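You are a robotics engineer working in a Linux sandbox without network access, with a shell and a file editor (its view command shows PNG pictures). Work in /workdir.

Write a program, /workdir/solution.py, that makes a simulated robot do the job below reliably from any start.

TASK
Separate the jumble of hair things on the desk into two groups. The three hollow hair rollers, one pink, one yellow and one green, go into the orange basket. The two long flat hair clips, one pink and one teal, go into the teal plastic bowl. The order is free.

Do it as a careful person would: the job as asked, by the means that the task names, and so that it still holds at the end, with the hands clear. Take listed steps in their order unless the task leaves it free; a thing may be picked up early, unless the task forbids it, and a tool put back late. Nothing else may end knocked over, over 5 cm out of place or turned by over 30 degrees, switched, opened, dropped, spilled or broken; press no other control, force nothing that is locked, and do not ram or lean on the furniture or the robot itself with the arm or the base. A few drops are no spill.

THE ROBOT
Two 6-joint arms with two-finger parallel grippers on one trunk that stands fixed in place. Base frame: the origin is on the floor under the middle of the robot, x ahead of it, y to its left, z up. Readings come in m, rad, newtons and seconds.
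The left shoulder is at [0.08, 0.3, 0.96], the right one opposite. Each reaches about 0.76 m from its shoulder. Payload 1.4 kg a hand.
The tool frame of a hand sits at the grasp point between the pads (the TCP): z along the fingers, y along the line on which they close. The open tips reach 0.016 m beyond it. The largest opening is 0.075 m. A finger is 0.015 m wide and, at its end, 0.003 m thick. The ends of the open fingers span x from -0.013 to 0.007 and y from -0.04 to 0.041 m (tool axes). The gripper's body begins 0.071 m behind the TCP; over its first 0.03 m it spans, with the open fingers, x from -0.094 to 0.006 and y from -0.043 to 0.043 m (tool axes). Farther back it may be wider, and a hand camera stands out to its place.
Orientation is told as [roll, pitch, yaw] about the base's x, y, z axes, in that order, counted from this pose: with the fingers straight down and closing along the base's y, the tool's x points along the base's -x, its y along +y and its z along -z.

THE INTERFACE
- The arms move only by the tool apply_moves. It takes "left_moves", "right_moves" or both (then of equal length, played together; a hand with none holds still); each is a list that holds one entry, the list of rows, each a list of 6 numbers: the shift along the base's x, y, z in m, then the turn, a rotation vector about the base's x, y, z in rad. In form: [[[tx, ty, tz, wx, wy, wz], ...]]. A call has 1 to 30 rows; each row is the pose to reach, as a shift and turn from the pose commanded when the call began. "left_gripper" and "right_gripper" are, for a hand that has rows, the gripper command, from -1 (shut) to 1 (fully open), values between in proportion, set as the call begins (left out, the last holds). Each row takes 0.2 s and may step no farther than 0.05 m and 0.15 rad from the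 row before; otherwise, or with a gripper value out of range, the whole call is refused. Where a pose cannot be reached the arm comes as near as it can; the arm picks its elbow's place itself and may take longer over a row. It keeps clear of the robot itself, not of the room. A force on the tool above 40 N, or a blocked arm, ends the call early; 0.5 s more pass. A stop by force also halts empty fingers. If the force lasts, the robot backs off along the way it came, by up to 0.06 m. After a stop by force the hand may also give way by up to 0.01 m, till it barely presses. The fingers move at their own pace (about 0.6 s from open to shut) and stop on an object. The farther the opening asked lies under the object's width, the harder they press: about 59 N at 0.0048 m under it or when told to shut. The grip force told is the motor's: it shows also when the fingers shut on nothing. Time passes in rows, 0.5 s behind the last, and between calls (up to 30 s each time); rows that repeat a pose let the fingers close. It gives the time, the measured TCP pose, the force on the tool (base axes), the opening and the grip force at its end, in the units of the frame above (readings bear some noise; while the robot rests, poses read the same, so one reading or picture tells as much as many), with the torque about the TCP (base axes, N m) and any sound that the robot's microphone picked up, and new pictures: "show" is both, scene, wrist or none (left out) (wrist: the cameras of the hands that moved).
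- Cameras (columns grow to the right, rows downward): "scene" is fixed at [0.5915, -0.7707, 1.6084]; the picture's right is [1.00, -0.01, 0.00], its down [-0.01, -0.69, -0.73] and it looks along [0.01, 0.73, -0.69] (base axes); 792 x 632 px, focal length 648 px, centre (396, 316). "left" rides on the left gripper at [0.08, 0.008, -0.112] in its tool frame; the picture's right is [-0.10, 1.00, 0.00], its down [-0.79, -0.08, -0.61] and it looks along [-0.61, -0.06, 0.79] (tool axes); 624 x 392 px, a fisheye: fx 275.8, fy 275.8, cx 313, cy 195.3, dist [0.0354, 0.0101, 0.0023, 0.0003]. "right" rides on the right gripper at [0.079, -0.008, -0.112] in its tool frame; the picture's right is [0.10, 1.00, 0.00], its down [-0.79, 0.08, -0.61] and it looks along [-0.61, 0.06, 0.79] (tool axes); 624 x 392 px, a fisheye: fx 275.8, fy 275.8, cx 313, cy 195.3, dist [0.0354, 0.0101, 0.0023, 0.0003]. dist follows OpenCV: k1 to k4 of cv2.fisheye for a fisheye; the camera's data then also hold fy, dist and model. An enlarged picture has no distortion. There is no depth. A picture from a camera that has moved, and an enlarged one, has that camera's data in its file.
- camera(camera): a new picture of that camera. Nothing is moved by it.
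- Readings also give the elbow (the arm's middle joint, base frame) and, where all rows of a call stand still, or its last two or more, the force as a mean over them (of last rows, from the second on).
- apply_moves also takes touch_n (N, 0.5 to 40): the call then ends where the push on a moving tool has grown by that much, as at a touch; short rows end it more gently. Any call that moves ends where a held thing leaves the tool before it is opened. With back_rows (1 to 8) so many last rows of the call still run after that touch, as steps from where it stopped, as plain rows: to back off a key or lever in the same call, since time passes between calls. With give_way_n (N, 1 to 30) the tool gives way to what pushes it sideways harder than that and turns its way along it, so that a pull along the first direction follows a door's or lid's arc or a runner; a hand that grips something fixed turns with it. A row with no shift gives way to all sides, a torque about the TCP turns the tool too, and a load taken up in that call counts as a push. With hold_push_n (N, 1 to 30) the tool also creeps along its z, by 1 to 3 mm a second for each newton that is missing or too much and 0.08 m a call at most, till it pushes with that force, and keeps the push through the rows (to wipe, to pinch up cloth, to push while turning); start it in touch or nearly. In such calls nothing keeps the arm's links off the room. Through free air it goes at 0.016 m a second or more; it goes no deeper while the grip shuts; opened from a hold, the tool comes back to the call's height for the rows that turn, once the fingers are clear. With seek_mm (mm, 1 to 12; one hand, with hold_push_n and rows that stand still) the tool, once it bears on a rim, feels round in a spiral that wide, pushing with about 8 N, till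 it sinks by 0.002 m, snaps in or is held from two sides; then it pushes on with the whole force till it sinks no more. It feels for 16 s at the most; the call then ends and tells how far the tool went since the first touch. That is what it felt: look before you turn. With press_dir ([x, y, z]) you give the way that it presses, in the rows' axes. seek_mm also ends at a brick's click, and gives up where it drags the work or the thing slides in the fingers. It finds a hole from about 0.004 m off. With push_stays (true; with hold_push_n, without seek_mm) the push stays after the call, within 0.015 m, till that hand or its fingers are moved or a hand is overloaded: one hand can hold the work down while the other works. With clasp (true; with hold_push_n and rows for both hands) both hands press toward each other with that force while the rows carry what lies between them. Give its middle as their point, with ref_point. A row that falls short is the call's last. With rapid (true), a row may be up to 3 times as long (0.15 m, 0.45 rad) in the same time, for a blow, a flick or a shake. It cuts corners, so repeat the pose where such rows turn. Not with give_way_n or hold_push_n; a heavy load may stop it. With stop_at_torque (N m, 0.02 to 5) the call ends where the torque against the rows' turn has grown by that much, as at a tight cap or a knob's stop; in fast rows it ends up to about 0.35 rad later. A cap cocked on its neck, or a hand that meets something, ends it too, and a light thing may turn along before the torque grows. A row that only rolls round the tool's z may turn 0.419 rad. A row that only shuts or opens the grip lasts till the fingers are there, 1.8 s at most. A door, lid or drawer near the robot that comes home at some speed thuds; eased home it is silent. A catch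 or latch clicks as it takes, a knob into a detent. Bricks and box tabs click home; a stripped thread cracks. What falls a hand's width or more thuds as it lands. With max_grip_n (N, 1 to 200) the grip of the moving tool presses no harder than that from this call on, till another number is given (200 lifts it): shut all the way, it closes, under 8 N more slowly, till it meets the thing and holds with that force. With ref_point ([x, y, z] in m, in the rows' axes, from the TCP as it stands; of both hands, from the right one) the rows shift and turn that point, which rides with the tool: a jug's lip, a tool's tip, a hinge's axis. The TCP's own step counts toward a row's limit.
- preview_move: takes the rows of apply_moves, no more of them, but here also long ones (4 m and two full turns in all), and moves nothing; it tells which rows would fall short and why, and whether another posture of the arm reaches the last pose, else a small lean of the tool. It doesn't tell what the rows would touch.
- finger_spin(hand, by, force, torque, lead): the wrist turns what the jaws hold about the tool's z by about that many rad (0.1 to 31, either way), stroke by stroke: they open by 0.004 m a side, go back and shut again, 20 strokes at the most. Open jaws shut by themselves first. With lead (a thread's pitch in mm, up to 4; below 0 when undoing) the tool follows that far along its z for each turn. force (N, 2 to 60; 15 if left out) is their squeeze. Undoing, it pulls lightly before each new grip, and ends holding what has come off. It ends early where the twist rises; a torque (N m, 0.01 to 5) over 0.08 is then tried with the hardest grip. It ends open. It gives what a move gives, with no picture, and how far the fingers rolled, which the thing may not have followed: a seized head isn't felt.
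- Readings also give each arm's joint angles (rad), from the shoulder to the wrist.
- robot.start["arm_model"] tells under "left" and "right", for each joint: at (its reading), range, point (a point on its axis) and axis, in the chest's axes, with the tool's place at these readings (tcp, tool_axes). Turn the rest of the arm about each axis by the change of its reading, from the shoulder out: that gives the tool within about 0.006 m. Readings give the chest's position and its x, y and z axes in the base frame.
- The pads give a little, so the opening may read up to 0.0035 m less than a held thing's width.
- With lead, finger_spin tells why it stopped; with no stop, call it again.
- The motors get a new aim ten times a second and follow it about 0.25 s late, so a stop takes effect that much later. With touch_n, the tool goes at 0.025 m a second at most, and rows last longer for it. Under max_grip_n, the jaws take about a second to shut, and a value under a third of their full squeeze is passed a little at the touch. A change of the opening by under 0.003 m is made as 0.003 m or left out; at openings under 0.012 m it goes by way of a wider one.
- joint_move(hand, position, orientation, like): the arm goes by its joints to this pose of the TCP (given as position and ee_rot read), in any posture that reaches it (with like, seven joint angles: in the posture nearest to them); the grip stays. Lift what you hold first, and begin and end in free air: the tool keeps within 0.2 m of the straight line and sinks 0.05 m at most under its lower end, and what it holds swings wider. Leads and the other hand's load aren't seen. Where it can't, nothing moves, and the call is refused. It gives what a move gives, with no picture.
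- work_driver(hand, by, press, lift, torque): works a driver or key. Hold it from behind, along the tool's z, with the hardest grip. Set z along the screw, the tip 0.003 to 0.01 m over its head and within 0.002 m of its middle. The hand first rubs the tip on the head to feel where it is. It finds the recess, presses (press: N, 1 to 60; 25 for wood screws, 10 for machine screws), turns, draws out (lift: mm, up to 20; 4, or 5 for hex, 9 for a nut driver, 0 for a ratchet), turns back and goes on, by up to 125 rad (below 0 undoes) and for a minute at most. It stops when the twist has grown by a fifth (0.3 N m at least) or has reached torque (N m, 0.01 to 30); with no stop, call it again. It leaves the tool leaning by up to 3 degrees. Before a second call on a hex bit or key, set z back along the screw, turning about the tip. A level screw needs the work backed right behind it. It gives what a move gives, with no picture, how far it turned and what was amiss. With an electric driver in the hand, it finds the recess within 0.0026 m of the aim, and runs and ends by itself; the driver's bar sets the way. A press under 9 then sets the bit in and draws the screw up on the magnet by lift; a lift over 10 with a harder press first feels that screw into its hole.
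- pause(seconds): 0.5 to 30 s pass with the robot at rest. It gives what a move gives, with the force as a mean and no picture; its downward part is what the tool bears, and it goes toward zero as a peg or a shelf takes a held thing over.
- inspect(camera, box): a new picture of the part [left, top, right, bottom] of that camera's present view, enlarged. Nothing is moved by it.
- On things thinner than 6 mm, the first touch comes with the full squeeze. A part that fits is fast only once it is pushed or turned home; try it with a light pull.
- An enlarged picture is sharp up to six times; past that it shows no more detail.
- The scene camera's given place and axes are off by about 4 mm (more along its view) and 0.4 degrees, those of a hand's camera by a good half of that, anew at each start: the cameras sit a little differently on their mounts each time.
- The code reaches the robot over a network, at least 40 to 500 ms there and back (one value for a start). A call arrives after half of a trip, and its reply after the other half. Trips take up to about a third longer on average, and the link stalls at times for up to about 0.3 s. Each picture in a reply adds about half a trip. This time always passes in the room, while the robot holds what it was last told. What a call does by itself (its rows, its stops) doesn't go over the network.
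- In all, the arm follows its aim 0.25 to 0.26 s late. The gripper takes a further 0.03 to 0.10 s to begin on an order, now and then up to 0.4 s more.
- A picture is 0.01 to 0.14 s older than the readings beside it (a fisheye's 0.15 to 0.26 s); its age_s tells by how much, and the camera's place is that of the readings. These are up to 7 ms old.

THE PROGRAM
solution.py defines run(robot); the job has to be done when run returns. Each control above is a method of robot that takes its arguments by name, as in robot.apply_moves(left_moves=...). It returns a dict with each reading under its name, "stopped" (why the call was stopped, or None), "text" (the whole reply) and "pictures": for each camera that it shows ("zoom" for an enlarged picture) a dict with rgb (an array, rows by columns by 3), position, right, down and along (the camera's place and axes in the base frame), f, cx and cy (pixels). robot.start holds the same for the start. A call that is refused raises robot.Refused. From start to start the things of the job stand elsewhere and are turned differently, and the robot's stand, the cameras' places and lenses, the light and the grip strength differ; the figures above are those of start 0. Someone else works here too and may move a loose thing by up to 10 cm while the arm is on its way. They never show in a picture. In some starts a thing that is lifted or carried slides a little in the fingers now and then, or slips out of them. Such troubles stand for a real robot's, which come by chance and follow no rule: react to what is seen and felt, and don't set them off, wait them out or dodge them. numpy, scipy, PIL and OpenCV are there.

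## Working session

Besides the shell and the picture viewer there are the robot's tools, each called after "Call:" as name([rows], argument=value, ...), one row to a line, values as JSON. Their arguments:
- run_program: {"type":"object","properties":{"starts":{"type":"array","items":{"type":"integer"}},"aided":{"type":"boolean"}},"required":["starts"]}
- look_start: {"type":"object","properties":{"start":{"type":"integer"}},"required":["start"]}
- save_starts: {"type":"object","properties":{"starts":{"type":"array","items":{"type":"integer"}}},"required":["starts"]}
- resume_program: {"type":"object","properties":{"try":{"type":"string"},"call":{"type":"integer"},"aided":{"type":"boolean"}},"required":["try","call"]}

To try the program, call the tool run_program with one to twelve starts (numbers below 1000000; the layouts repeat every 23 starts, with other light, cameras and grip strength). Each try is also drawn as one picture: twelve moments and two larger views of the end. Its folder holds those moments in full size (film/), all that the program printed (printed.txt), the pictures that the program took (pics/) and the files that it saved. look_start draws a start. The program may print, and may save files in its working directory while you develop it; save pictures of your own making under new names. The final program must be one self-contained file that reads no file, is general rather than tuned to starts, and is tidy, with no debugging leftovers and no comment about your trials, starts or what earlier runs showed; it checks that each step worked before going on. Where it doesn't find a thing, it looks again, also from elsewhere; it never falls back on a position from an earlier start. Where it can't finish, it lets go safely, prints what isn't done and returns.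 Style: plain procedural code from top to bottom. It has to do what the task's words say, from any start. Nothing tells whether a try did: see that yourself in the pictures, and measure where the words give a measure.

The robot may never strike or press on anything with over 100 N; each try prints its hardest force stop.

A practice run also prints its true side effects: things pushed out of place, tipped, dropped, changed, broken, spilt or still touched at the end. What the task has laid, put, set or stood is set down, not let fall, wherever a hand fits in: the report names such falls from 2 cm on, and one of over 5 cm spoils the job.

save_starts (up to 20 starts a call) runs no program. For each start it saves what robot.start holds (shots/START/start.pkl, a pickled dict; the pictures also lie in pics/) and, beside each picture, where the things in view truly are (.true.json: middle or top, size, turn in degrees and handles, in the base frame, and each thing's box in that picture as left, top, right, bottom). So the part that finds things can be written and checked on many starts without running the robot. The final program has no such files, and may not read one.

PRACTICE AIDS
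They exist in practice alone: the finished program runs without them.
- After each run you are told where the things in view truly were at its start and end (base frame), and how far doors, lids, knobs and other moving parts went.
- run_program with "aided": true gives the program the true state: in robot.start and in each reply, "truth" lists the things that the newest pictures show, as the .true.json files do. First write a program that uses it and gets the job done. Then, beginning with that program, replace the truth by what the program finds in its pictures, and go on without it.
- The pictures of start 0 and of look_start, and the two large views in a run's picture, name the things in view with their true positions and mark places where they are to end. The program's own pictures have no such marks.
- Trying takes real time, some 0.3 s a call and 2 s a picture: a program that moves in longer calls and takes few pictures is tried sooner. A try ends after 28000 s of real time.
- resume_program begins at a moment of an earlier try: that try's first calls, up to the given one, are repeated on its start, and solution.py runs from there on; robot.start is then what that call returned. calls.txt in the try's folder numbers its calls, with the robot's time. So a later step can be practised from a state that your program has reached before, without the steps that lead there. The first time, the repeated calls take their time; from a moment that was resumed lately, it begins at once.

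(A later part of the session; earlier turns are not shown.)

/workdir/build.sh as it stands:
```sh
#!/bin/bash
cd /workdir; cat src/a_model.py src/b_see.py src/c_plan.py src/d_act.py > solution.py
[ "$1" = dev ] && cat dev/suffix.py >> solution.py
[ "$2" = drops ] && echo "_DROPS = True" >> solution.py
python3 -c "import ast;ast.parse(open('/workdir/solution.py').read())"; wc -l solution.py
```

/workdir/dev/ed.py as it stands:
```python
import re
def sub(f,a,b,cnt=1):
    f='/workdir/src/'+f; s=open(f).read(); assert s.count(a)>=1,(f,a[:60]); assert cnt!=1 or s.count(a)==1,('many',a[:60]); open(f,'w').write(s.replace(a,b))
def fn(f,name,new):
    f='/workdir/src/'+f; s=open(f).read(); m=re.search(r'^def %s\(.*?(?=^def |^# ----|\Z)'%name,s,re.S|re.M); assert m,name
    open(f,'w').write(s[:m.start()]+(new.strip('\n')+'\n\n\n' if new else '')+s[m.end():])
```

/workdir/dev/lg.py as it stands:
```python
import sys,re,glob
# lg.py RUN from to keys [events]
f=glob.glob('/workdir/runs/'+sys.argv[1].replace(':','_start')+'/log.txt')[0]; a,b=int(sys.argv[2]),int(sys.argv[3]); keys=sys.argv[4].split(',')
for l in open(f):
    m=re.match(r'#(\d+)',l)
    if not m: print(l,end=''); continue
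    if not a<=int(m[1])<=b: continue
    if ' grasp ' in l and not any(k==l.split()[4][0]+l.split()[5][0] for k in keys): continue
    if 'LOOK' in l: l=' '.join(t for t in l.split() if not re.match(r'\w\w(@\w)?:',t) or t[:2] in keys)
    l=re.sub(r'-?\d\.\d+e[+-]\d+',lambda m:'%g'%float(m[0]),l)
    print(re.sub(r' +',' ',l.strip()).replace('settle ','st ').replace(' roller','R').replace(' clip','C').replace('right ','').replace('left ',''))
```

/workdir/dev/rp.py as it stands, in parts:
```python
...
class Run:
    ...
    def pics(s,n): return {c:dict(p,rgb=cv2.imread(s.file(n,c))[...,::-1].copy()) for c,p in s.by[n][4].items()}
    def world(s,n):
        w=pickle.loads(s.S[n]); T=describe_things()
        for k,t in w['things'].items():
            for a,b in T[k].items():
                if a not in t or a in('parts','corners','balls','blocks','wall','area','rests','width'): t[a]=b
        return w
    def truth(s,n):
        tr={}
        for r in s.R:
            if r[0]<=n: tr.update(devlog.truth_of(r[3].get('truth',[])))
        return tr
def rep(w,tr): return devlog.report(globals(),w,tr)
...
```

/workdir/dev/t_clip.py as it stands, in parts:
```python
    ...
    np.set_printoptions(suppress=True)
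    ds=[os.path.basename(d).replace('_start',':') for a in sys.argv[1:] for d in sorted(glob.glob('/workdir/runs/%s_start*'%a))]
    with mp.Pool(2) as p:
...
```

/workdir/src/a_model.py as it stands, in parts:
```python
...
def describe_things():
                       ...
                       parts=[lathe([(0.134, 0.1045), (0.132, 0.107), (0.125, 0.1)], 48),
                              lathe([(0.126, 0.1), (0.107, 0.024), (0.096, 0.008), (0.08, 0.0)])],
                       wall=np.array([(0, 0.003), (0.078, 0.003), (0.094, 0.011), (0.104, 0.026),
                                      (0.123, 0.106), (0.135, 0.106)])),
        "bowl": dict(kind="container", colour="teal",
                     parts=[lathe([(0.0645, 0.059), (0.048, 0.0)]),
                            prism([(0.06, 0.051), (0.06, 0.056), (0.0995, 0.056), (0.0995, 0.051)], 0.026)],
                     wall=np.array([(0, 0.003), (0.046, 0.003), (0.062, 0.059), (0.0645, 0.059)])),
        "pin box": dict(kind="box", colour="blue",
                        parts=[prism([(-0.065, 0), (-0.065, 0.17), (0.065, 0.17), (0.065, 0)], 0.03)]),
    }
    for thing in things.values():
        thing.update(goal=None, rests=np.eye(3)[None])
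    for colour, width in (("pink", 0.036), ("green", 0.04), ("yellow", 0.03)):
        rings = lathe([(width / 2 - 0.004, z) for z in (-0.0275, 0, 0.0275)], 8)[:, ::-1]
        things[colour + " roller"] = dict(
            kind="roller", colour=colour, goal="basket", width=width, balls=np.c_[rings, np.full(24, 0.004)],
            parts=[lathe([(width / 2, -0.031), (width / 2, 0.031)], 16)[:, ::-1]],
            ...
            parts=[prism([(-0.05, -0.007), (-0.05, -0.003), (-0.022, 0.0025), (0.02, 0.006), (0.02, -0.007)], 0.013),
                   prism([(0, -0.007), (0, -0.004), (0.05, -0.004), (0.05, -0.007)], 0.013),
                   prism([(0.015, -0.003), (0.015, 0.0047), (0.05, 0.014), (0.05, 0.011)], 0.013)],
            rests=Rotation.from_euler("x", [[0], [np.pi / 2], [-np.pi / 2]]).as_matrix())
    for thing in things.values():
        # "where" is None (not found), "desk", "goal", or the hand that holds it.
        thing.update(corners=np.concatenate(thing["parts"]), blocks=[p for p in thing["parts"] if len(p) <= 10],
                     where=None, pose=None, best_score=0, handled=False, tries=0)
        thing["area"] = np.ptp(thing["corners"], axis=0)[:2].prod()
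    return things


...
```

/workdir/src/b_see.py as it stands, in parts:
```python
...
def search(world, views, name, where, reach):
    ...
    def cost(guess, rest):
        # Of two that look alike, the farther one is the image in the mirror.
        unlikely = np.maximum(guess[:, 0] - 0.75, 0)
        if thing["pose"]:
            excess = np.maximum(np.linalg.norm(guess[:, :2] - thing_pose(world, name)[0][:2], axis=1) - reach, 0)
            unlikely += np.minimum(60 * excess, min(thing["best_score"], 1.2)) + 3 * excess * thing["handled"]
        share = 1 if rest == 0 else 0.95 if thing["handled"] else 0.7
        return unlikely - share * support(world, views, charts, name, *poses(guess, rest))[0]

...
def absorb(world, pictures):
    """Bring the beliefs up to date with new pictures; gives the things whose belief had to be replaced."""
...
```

```bash
cd /workdir && python3 dev/lg.py 020:30 0 142 PB,pc,BA | grep LOOK | cut -c1-150; python3 dev/rp.py 020:30 2 1 ov pin_box 21l 21s 23l 23s 107r 107s
```

```text
#0 0s LOOK s 1.5 BA:7,14,0 PB:? pc:NONE CHANGED ['basket', 'bowl', 'pin box', 'pinkR', 'greenR', 'yellowR']
#2 7s LOOK srl 8.3 BA:5,6,-1[2.1/2.3] PB:3,6,0/-1[10.5/14.6] pc:4,7,0/1 CHANGED ['pin box', 'pinkR', 'pinkC', 'tealC']
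#3 16s LOOK srl 8.0 BA:5,6,-1[2.1/2.3] PB:3,6,0/-1[11.4/15.8] pc:5,7,0/1[2.2/3.0]
#6 44s LOOK sl 2.6 BA:6,6,-1[1.1/1.3] PB:3,5,0/-1[6.2/9.9] pc:4,7,0/1[-0.1/0.1]
#9 50s LOOK sl 2.6 BA:6,6,-1[1.1/1.3] PB:3,7,0/-1[5.5/9.0] pc:4,7,0/1[-0.1/0.2]
#13 60s LOOK sl 1.8 BA:6,6,-1[1.1/1.3] PB:3,7,0/-1[2.5/5.9] pc:4,7,0/1[-0.1/0.1]
#15 66s LOOK sl 3.5 BA:6,6,-1[1.3/1.4] PB:4,7,0/-1[7.1/10.7] pc:4,7,0/1[0.4/1.0]
#17 73s LOOK sl 2.3 BA:5,6,-1[1.3/1.4] PB:4,6,0/-1[6.5/10.9] pc:3,7,0/1[-0.1/0.2]
#19 78s LOOK sl 1.9 BA:6,7,-1[1.2/1.3] PB:4,6,0/-1[1.3/6.3] pc:3,7,0/0[-0.1/0.2]
#21 83s LOOK sl 2.2 BA:5,7,-1[1.2/1.3] PB:4,4,0/-1[0.1/3.8] pc:NONE CHANGED ['pinkC']
#23 87s LOOK sl 2.3 BA:5,8,-1[1.2/1.3] PB:9,-42,0/-11[-0.0/3.4] pc:NONE CHANGED ['pin box']
#24 91s LOOK sl 2.1 BA:5,10,-1[1.2/1.3] PB:7,-40,0/-10[-0.1/3.4] pc:NONE CHANGED ['pin box']
#29 103s LOOK srl 8.6 BA:6,9,-1[2.1/2.3] PB:3,8,0/-1[2.0/11.5] pc:5,11,0/1[-0.2/0.2] CHANGED ['pin box', 'pinkC']
#30 113s LOOK srl 7.9 BA:6,9,-1[2.1/2.3] PB:3,8,0/-1[10.6/15.2] pc:5,10,0/1[2.3/3.1]
#33 141s LOOK sl 2.8 BA:5,8,-1[1.3/1.4] PB:4,9,0/-1[5.4/9.1] pc:5,10,0/1[-0.1/0.1]
#35 146s LOOK sl 2.8 BA:5,9,-1[1.3/1.4] PB:4,10,0/-1[6.5/9.9] pc:5,10,0/1[-0.1/0.1]
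#37 152s LOOK sl 1.7 BA:6,9,-1[1.2/1.3] PB:4,10,0/-1[8.3/12.1] pc:5,10,0/1[-0.1/0.2]
#41 158s LOOK sl 2.2 BA:6,9,-2[1.1/1.2] PB:4,11,0/-1[7.3/10.8] pc:5,10,0/1[-0.1/0.2]
#47 170s LOOK sl 1.5 BA:6,9,-2[1.1/1.2] PB:4,11,0/-1[8.0/11.7] pc:5,10,0/1[-0.1/0.2]
#49 175s LOOK sl 1.6 BA:7,9,-2[1.3/1.4] PB:3,10,0/-1[8.1/11.9] pc:5,10,0/1[-0.1/0.2]
#51 180s LOOK sl 1.8 BA:6,9,-2[1.0/1.2] PB:3,11,0/-1[6.8/11.6] pc:5,10,0/1[-0.1/0.2]
#53 185s LOOK sl 1.8 BA:5,8,-2[1.1/1.2] PB:3,10,0/-1[7.3/11.5] pc:5,10,0/1[-0.1/0.2]
#55 190s LOOK sl 2.4 BA:5,10,-2[1.1/1.2] PB:3,9,0/-1[4.8/9.5] pc:6,8,0/1[1.0/1.5]
#58 196s LOOK sl 2.3 BA:4,9,-2[1.2/1.3] PB:3,8,0/-1[2.8/7.7] pc:7,8,0/1[1.0/1.3]
#65 222s LOOK sl 2.7 BA:5,8,-2[1.2/1.4] PB:3,9,0/-1[7.5/12.3] pc:6,8,0/1[0.8/1.2]
#67 228s LOOK sl 2.3 BA:6,9,-2[1.2/1.4] PB:3,9,0/-1[7.6/11.6] pc:7,8,0/1[-0.1/0.1]
#69 234s LOOK sl 2.1 BA:6,9,-2[1.2/1.3] PB:3,10,0/-1[7.0/10.2] pc:6,8,0/1[-0.1/0.1]
#71 239s LOOK sl 2.1 BA:6,9,-2[0.9/1.0] PB:4,8,0/-2[5.2/8.5] pc:6,8,0/1[-0.1/0.1]
#73 244s LOOK sl 2.2 BA:6,9,-2[0.8/0.9] PB:4,9,0/-1[3.4/6.7] pc:6,8,0/1[-0.1/0.1]
#77 253s LOOK sl 1.2 BA:6,8,-2[0.8/1.0] PB:4,11,0/-1[3.0/6.3] pc:6,8,0/1[-0.1/0.1]
#79 259s LOOK sl 1.7 BA:6,8,-2[1.2/1.4] PB:4,11,0/-1[6.9/10.0] pc:6,8,0/1[-0.1/0.1]
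#81 264s LOOK sl 1.7 BA:6,8,-2[1.3/1.4] PB:3,10,0/-1[2.0/5.8] pc:6,8,0/1[-0.1/0.1]
#83 269s LOOK sl 1.3 BA:5,9,-2[1.3/1.4] PB:3,10,0/-1[0.2/3.3] pc:6,8,0/1[-0.1/0.1]
#85 274s LOOK sl 1.4 BA:6,9,-2[1.2/1.3] PB:3,10,0/-1[-0.1/1.3] pc:6,8,0/1[-0.1/0.1]
#87 278s LOOK sl 1.2 BA:6,9,-2[1.1/1.3] PB:3,11,0/-1[0.3/3.4] pc:6,8,0/1[-0.1/0.1]
#94 307s LOOK sr 2.5 BA:5,10,-2[0.9/1.0] PB:4,-84,0/-11[0.2/3.4] pc:4,10,0/1[1.0/1.6] CHANGED ['pin box']
#95 311s LOOK sr 2.2 BA:5,10,-2[0.9/1.0] PB:4,-81,0/-12[0.6/2.0] pc:4,10,0/1[1.0/1.6]
#97 316s LOOK sr 1.7 BA:5,9,-2[0.7/0.8] PB:4,-78,0/-12[1.1/2.9] pc:3,10,0/1[0.8/1.0]
#99 321s LOOK sr 2.3 BA:5,9,-2[0.7/0.8] PB:4,-76,0/-12[0.8/2.2] pc:3,9,0/1[0.7/0.9]
#104 330s LOOK sr 1.4 BA:5,9,-2[0.7/0.8] PB:4,-75,0/-12[0.9/2.4] pc@H:0,9,2/4/t10(1) CHANGED ['tealC']
#105 333s LOOK sr 1.2 BA:5,10,-1[0.7/0.8] PB:4,-73,0/-12[0.9/2.4] pc@H:0,9,2/4/t9(1)
#107 340s LOOK sr 1.8 BA:4,10,-2[1.1/1.2] PB:3,7,0/-2[1.0/3.7] pc@H:3,11,-3/3/t14(17) CHANGED ['pin box']
#108 343s LOOK sr 1.6 BA:4,10,-2[1.1/1.2] PB:3,6,0/-2[3.8/7.1] pc@H:3,11,-4/3/t14(17)
#110 349s LOOK sr 1.4 BA:5,9,-2[0.5/0.5] PB:1,-102,0/-11[0.2/3.3] pc@H:5,12,-2/4/t7(17) CHANGED ['pin box']
#111 352s LOOK sr 1.4 BA:5,11,-2[0.4/0.5] PB:-2,-124,0/-11[0.9/1.8] pc@H:5,13,-2/4/t6(17)
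#113 356s LOOK sr 1.6 BA:5,12,-2[0.5/0.6] PB:-2,-124,0/-12[0.9/1.8] pc@H:5,13,-2/4/t6(17)
#119 374s LOOK sr 1.7 BA:4,11,-2[0.6/0.7] PB:-2,-126,0/-12[0.9/1.8] pc@G:3,12,7/4/t7(37)[0.2/1.0]
#121 379s LOOK sr 2.0 BA:5,11,-2[0.5/0.6] PB:-1,-125,-1/-12[0.9/1.8] pc@G:3,12,7/4/t7(37)[0.2/1.0]
#126 388s LOOK sr 1.0 BA:5,11,-2[0.5/0.6] PB:-1,-125,-1/-12[0.9/1.8] pc@G:3,12,7/4/t7(37)[0.2/1.0]
#128 394s LOOK sr 0.9 BA:4,9,-2[1.0/1.1] PB:2,6,0/-2[0.3/2.5] pc@G:3,12,7/4/t7(37)[0.8/2.4] CHANGED ['pin box']
#129 396s LOOK sr 0.8 BA:4,9,-2[0.9/1.1] PB:2,7,0/-2[2.2/6.3] pc@G:3,12,7/4/t7(37)[0.9/2.4]
#131 402s LOOK sr 0.5 BA:5,9,-2[0.6/0.7] PB:3,-78,0/-12[0.2/3.3] pc@G:3,12,7/4/t7(37)[0.3/1.9] CHANGED ['pin box']
#132 404s LOOK sr 0.5 BA:5,9,-2[0.6/0.7] PB:3,-76,0/-12[0.6/2.1] pc@G:3,12,7/4/t7(37)[0.3/1.8]
#135 408s LOOK sr 0.8 BA:5,9,-2[0.6/0.7] PB:3,-78,0/-11[0.6/2.1] pc@G:3,12,7/4/t7(37)[0.8/1.7]
#141 418s LOOK srl 3.8 BA:4,9,-2[2.0/2.2] PB:1,7,0/-1[-1.9/4.8] pc@G:8,10,-2/-4/t6(34)[-0.1/0.8] CHANGED ['pin box', 'pinkC']
#142 423s LOOK srl 2.1 BA:4,8,-2[2.0/2.2] PB:1,6,0/-1[10.1/14.5] pc@G:8,10,-2/-4/t6(34)[0.6/1.2]
21l ['pink clip'] BA:5,7,-1[1.2/1.3] BO:3,7,-1/-1[0.9/1.1] PB:4,4,0/-1[1.3/6.3] pr:7,5,0[0.1/0.2] gr@H:5,5,6/t3(3) yr:3,8,1[0.7/1.2] pc:NONE tc:3,5,2/-1[0.6/0.9]
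21s ['pink clip'] BA:5,7,-1[1.2/1.3] BO:3,7,-1/-1[0.9/1.1] PB:4,4,0/-1[1.3/6.3] pr:7,5,0[0.1/0.2] gr@H:5,5,6/t3(3) yr:3,8,1[0.7/1.2] pc:NONE tc:3,5,2/-1[0.6/0.9]
23l ['pin box'] BA:5,8,-1[1.2/1.3] BO:3,8,-1/-1[0.7/0.8] PB:9,-42,0/-11[0.1/3.8] pr:8,5,0[1.5/1.7] gr@H:5,5,6/t3(3) yr:2,8,1[0.7/1.2] pc:NONE tc:3,6,2/-0[0.5/1.0]
23s ['pin box'] BA:5,8,-1[1.2/1.3] BO:3,8,-1/-1[0.7/0.8] PB:9,-42,0/-11[0.1/3.8] pr:8,5,0[1.5/1.7] gr@H:5,5,6/t3(3) yr:2,8,1[0.7/1.2] pc:NONE tc:3,6,2/-0[0.5/1.0]
107r ['pin box'] BA:4,10,-2[0.7/0.8] BO:3,9,-1/-0[1.3/1.4] PB:3,7,0/-2[0.9/2.4] pr@G:7,1,-1[0.2/0.4] gr@G:5,7,-1[0.2/0.9] yr@G:5,9,-1[1.3/1.8] pc@H:3,11,-3/3/t14(17) tc:4,10,1/-1[1.0/2.2]
107s ['pin box'] BA:4,10,-2[0.7/0.8] BO:3,9,-1/-0[1.3/1.4] PB:3,7,0/-2[0.9/2.4] pr@G:7,1,-1[0.2/0.4] gr@G:5,7,-1[0.2/0.9] yr@G:5,9,-1[1.3/1.8] pc@H:3,11,-3/3/t14(17) tc:4,10,1/-1[1.0/2.2]
```

View /workdir/dev/m1.png

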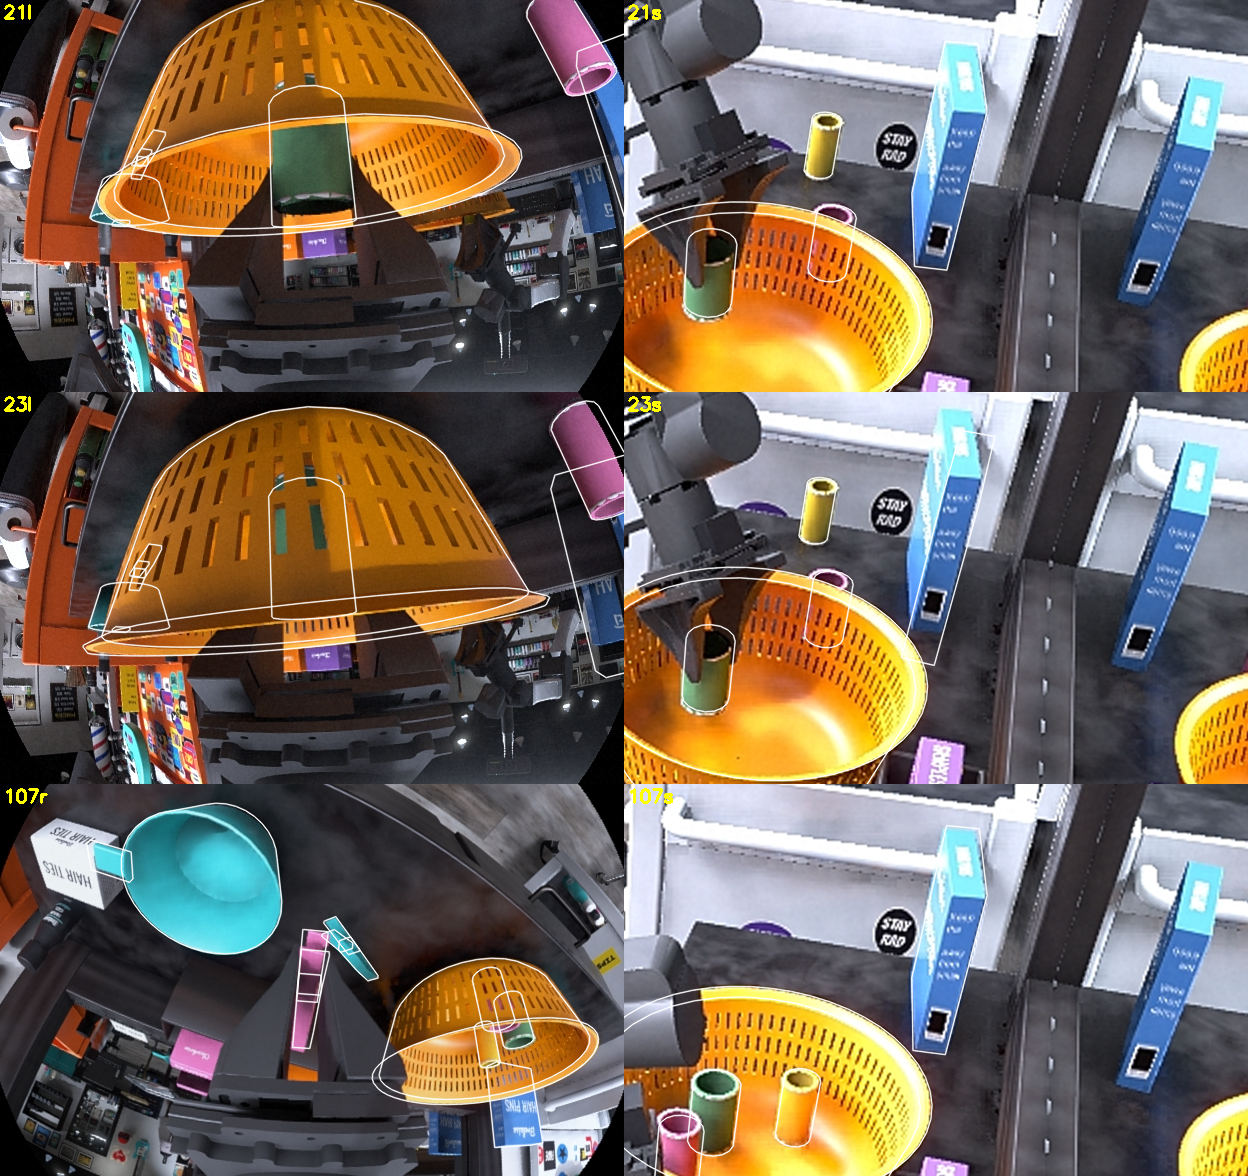

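```bash
cd /workdir && python3 - <<'EOF'
import sys; sys.path.insert(0,'/workdir/dev')
from ed import *
F='a_model.py'
sub(F,'''"pin box": dict(kind="box", colour="blue",
''','''"pin box": dict(kind="box", colour="blue", area=0.13 * 0.17,
''')
sub(F,'''        thing["area"] = np.ptp(thing["corners"], axis=0)[:2].prod()''','''        thing.setdefault("area", np.ptp(thing["corners"], axis=0)[:2].prod())''')
EOF
./build.sh dev; cat dev/replay.py; sed -n 1,32p dev/rp.py
```

```text
1162 solution.py
from rp import *
# replay.py RUN [from to]: run absorb from each look's snapshot and tell of changes and large errors
import multiprocessing as mp
def one(a):
    d,lo,hi=a; r=Run(d); out=[]
    for n in r.looks:
        if not lo<=n<=hi or n not in r.S: continue
        w=r.world(n); ch=absorb(w,r.pics(n))
        if ch:
            s=rep(w,r.truth(n)).split(' ')
            out.append('%s #%d '%(d,n)+' '.join(x.split('[')[0] for x in s if x[:2] in [devlog.short(c) for c in ch]+['BA']))
    return out
if __name__=='__main__':
    lo,hi=int(sys.argv[1]),int(sys.argv[2])
    with mp.Pool(2) as p:
        for o in p.imap(one,[(d,lo,hi) for d in sys.argv[3:]]): print('\n'.join(o),flush=True)
import os; os.environ['OMP_NUM_THREADS']='1'; os.environ['OPENBLAS_NUM_THREADS']='1'
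import sys,time,glob,pickle,copy; sys.path.insert(0,'/workdir/dev')
import devlog; from mont import mont
for _f in ('a_model','b_see','c_plan','d_act'): exec(compile(open(f'/workdir/src/{_f}.py').read(),_f,'exec'))
class Run:
    def __init__(s,d):
        s.d=glob.glob('/workdir/runs/'+d.replace(':','_start'))[0]; s.R,s.S=pickle.load(open(s.d+'/log.pkl','rb'))[:2]
        nums=sorted({int(os.path.basename(f).split('_')[0]) for f in glob.glob(s.d+'/pics/*.png')})[1:]
        s.looks=[r[0] for r in s.R if r[4]]; s.num=dict(zip(s.looks,nums)); s.by={r[0]:r for r in s.R}
    def file(s,n,c): return '%s/pics/%03d_%s.png'%(s.d,s.num[n],c)
    def pics(s,n): return {c:dict(p,rgb=cv2.imread(s.file(n,c))[...,::-1].copy()) for c,p in s.by[n][4].items()}
    def world(s,n):
        w=pickle.loads(s.S[n]); T=describe_things()
        for k,t in w['things'].items():
            for a,b in T[k].items():
                if a not in t or a in('parts','corners','balls','blocks','wall','area','rests','width'): t[a]=b
        return w
    def truth(s,n):
        tr={}
        for r in s.R:
            if r[0]<=n: tr.update(devlog.truth_of(r[3].get('truth',[])))
        return tr
def rep(w,tr): return devlog.report(globals(),w,tr)
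def overlay(w,cam,pic,scale=1):
    im=cv2.resize(pic['rgb'][...,::-1].copy(),None,fx=scale,fy=scale,interpolation=cv2.INTER_CUBIC); cp=camera_pose(w,cam)
    for n in known(w):
        for part in w['things'][n]['parts']:
            P=placed(part,*thing_pose(w,n))
            if ((P-cp[0])@cp[1][:,2]).max()<0: continue
            cv2.polylines(im,[cv2.convexHull(((project(pic,cp,P)*scale-0.5)*16).astype(np.int32))],True,(255,255,255),1,cv2.LINE_AA,4)
    return im
def crop_at(im,w,cam,pic,name,size=(624,392),scale=1):
```

```bash
cd /workdir && cat > dev/t_box.py <<'EOF'
from rp import *
import multiprocessing as mp
def one(d):
    r=Run(d); n=r.looks[0]; out=[]
    w=r.world(n); w['things']['pin box'].update(where=None,pose=None,best_score=0)
    absorb(w,{'scene':r.pics(n)['scene']}); out.append([x for x in rep(w,r.truth(n)).split(' ') if x[:2]=='PB'][0]+' %.2f'%w['things']['pin box']['best_score'])
    absorb(w,r.pics(n)); out.append([x for x in rep(w,r.truth(n)).split(' ') if x[:2]=='PB'][0]+' %.2f'%w['things']['pin box']['best_score'])
    if d=='020:30':
        for n in (23,94,110,131):
            w=r.world(n); w['things']['pin box']['best_score']/=5.67; out.append(str(absorb(w,r.pics(n))))
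    return d+' '+' | '.join(out)
if __name__=='__main__':
    ds=[os.path.basename(d).replace('_start',':') for a in sys.argv[1:] for d in sorted(glob.glob('/workdir/runs/%s_start*'%a))]
    with mp.Pool(2) as p:
        for o in p.imap(one,ds): print(o,flush=True)
EOF
python3 dev/t_box.py 020 013 010
```

```text
020:102 PB:-1,-2,0/1 0.55 | PB:1,-4,-1/0 2.48
020:108 PB:2,3,0/-0 0.86 | PB:3,3,0/-0 2.77
020:211 PB:17,5,0/-2 0.54 | PB:15,2,0/-2 2.19
020:30 PB:NONE 0.00 | PB:3,12,0/-1 2.10 | [] | [] | [] | []
020:310 PB:NONE 0.00 | PB:-11,9,0/-1 2.34
020:318 PB:7,-8,0/-1 0.50 | PB:6,-7,-1/-1 2.06
020:319 PB:NONE 0.00 | PB:-2,7,0/-1 2.46
020:325 PB:-1,-7,0/-0 0.46 | PB:1,-8,0/-1 2.43
020:333 PB:NONE 0.00 | PB:9,-10,0/-1 2.33
020:371 PB:-2,-5,0/-0 0.63 | PB:1,-6,-1/-1 2.61
020:384 PB:-4,7,0/-0 0.49 | PB:-3,6,0/-1 2.35
020:392 PB:1,-2,0/0 1.02 | PB:4,-3,-1/-1 2.96
013:101 PB:1,16,0/-0 0.48 | PB:-2,1,0/-1 2.51
013:102 PB:-1,-2,0/1 0.54 | PB:1,-3,-1/0 2.50
013:103 PB:NONE 0.00 | PB:11,-10,0/-1 2.38
013:104 PB:2,2,0/-1 0.51 | PB:2,-1,0/-1 2.46
013:105 PB:-2,-2,0/0 0.88 | PB:1,-5,-1/-1 2.72
013:106 PB:-2,-5,0/-2 0.47 | PB:-1,-4,-1/-1 2.48
013:107 PB:-5,-1,0/1 0.66 | PB:-3,-2,0/0 2.58
013:108 PB:1,3,0/-0 0.85 | PB:2,2,0/-0 2.76
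013:109 PB:-10,-14,0/-1 0.46 | PB:-8,-11,-1/-1 2.35
013:110 PB:5,3,0/-2 0.50 | PB:5,4,-1/-1 2.48
013:111 PB:-6,1,0/-0 0.46 | PB:-6,1,0/-0 2.07
013:112 PB:NONE 0.00 | PB:1,-7,0/-1 2.49
010:15 PB:7,-7,0/1 0.73 | PB:8,-8,-1/1 2.69
010:16 PB:8,4,0/0 0.79 | PB:9,2,-1/-0 2.66
010:17 PB:2,-2,0/1 1.08 | PB:4,-3,-1/-0 3.03
010:18 PB:NONE 0.00 | PB:2,6,0/-2 2.38
010:19 PB:NONE 0.00 | PB:-5,-1,0/-0 1.96
010:20 PB:7,-5,0/-1 0.48 | PB:7,-5,0/-1 2.54
010:21 PB:-11,-4,0/-0 0.96 | PB:-8,-5,-1/-2 2.55
010:22 PB:1,13,0/-1 0.57 | PB:0,10,0/-1 2.09
010:23 PB:-3,-9,0/-1 0.64 | PB:0,-3,-1/-1 2.68
010:24 PB:-3,7,0/1 0.58 | PB:-2,5,-1/0 2.49
010:26 PB:-3,-3,0/0 0.81 | PB:-1,-4,-1/-1 2.81
010:38 PB:-7,6,0/1 0.64 | PB:-5,5,-1/0 2.55
```

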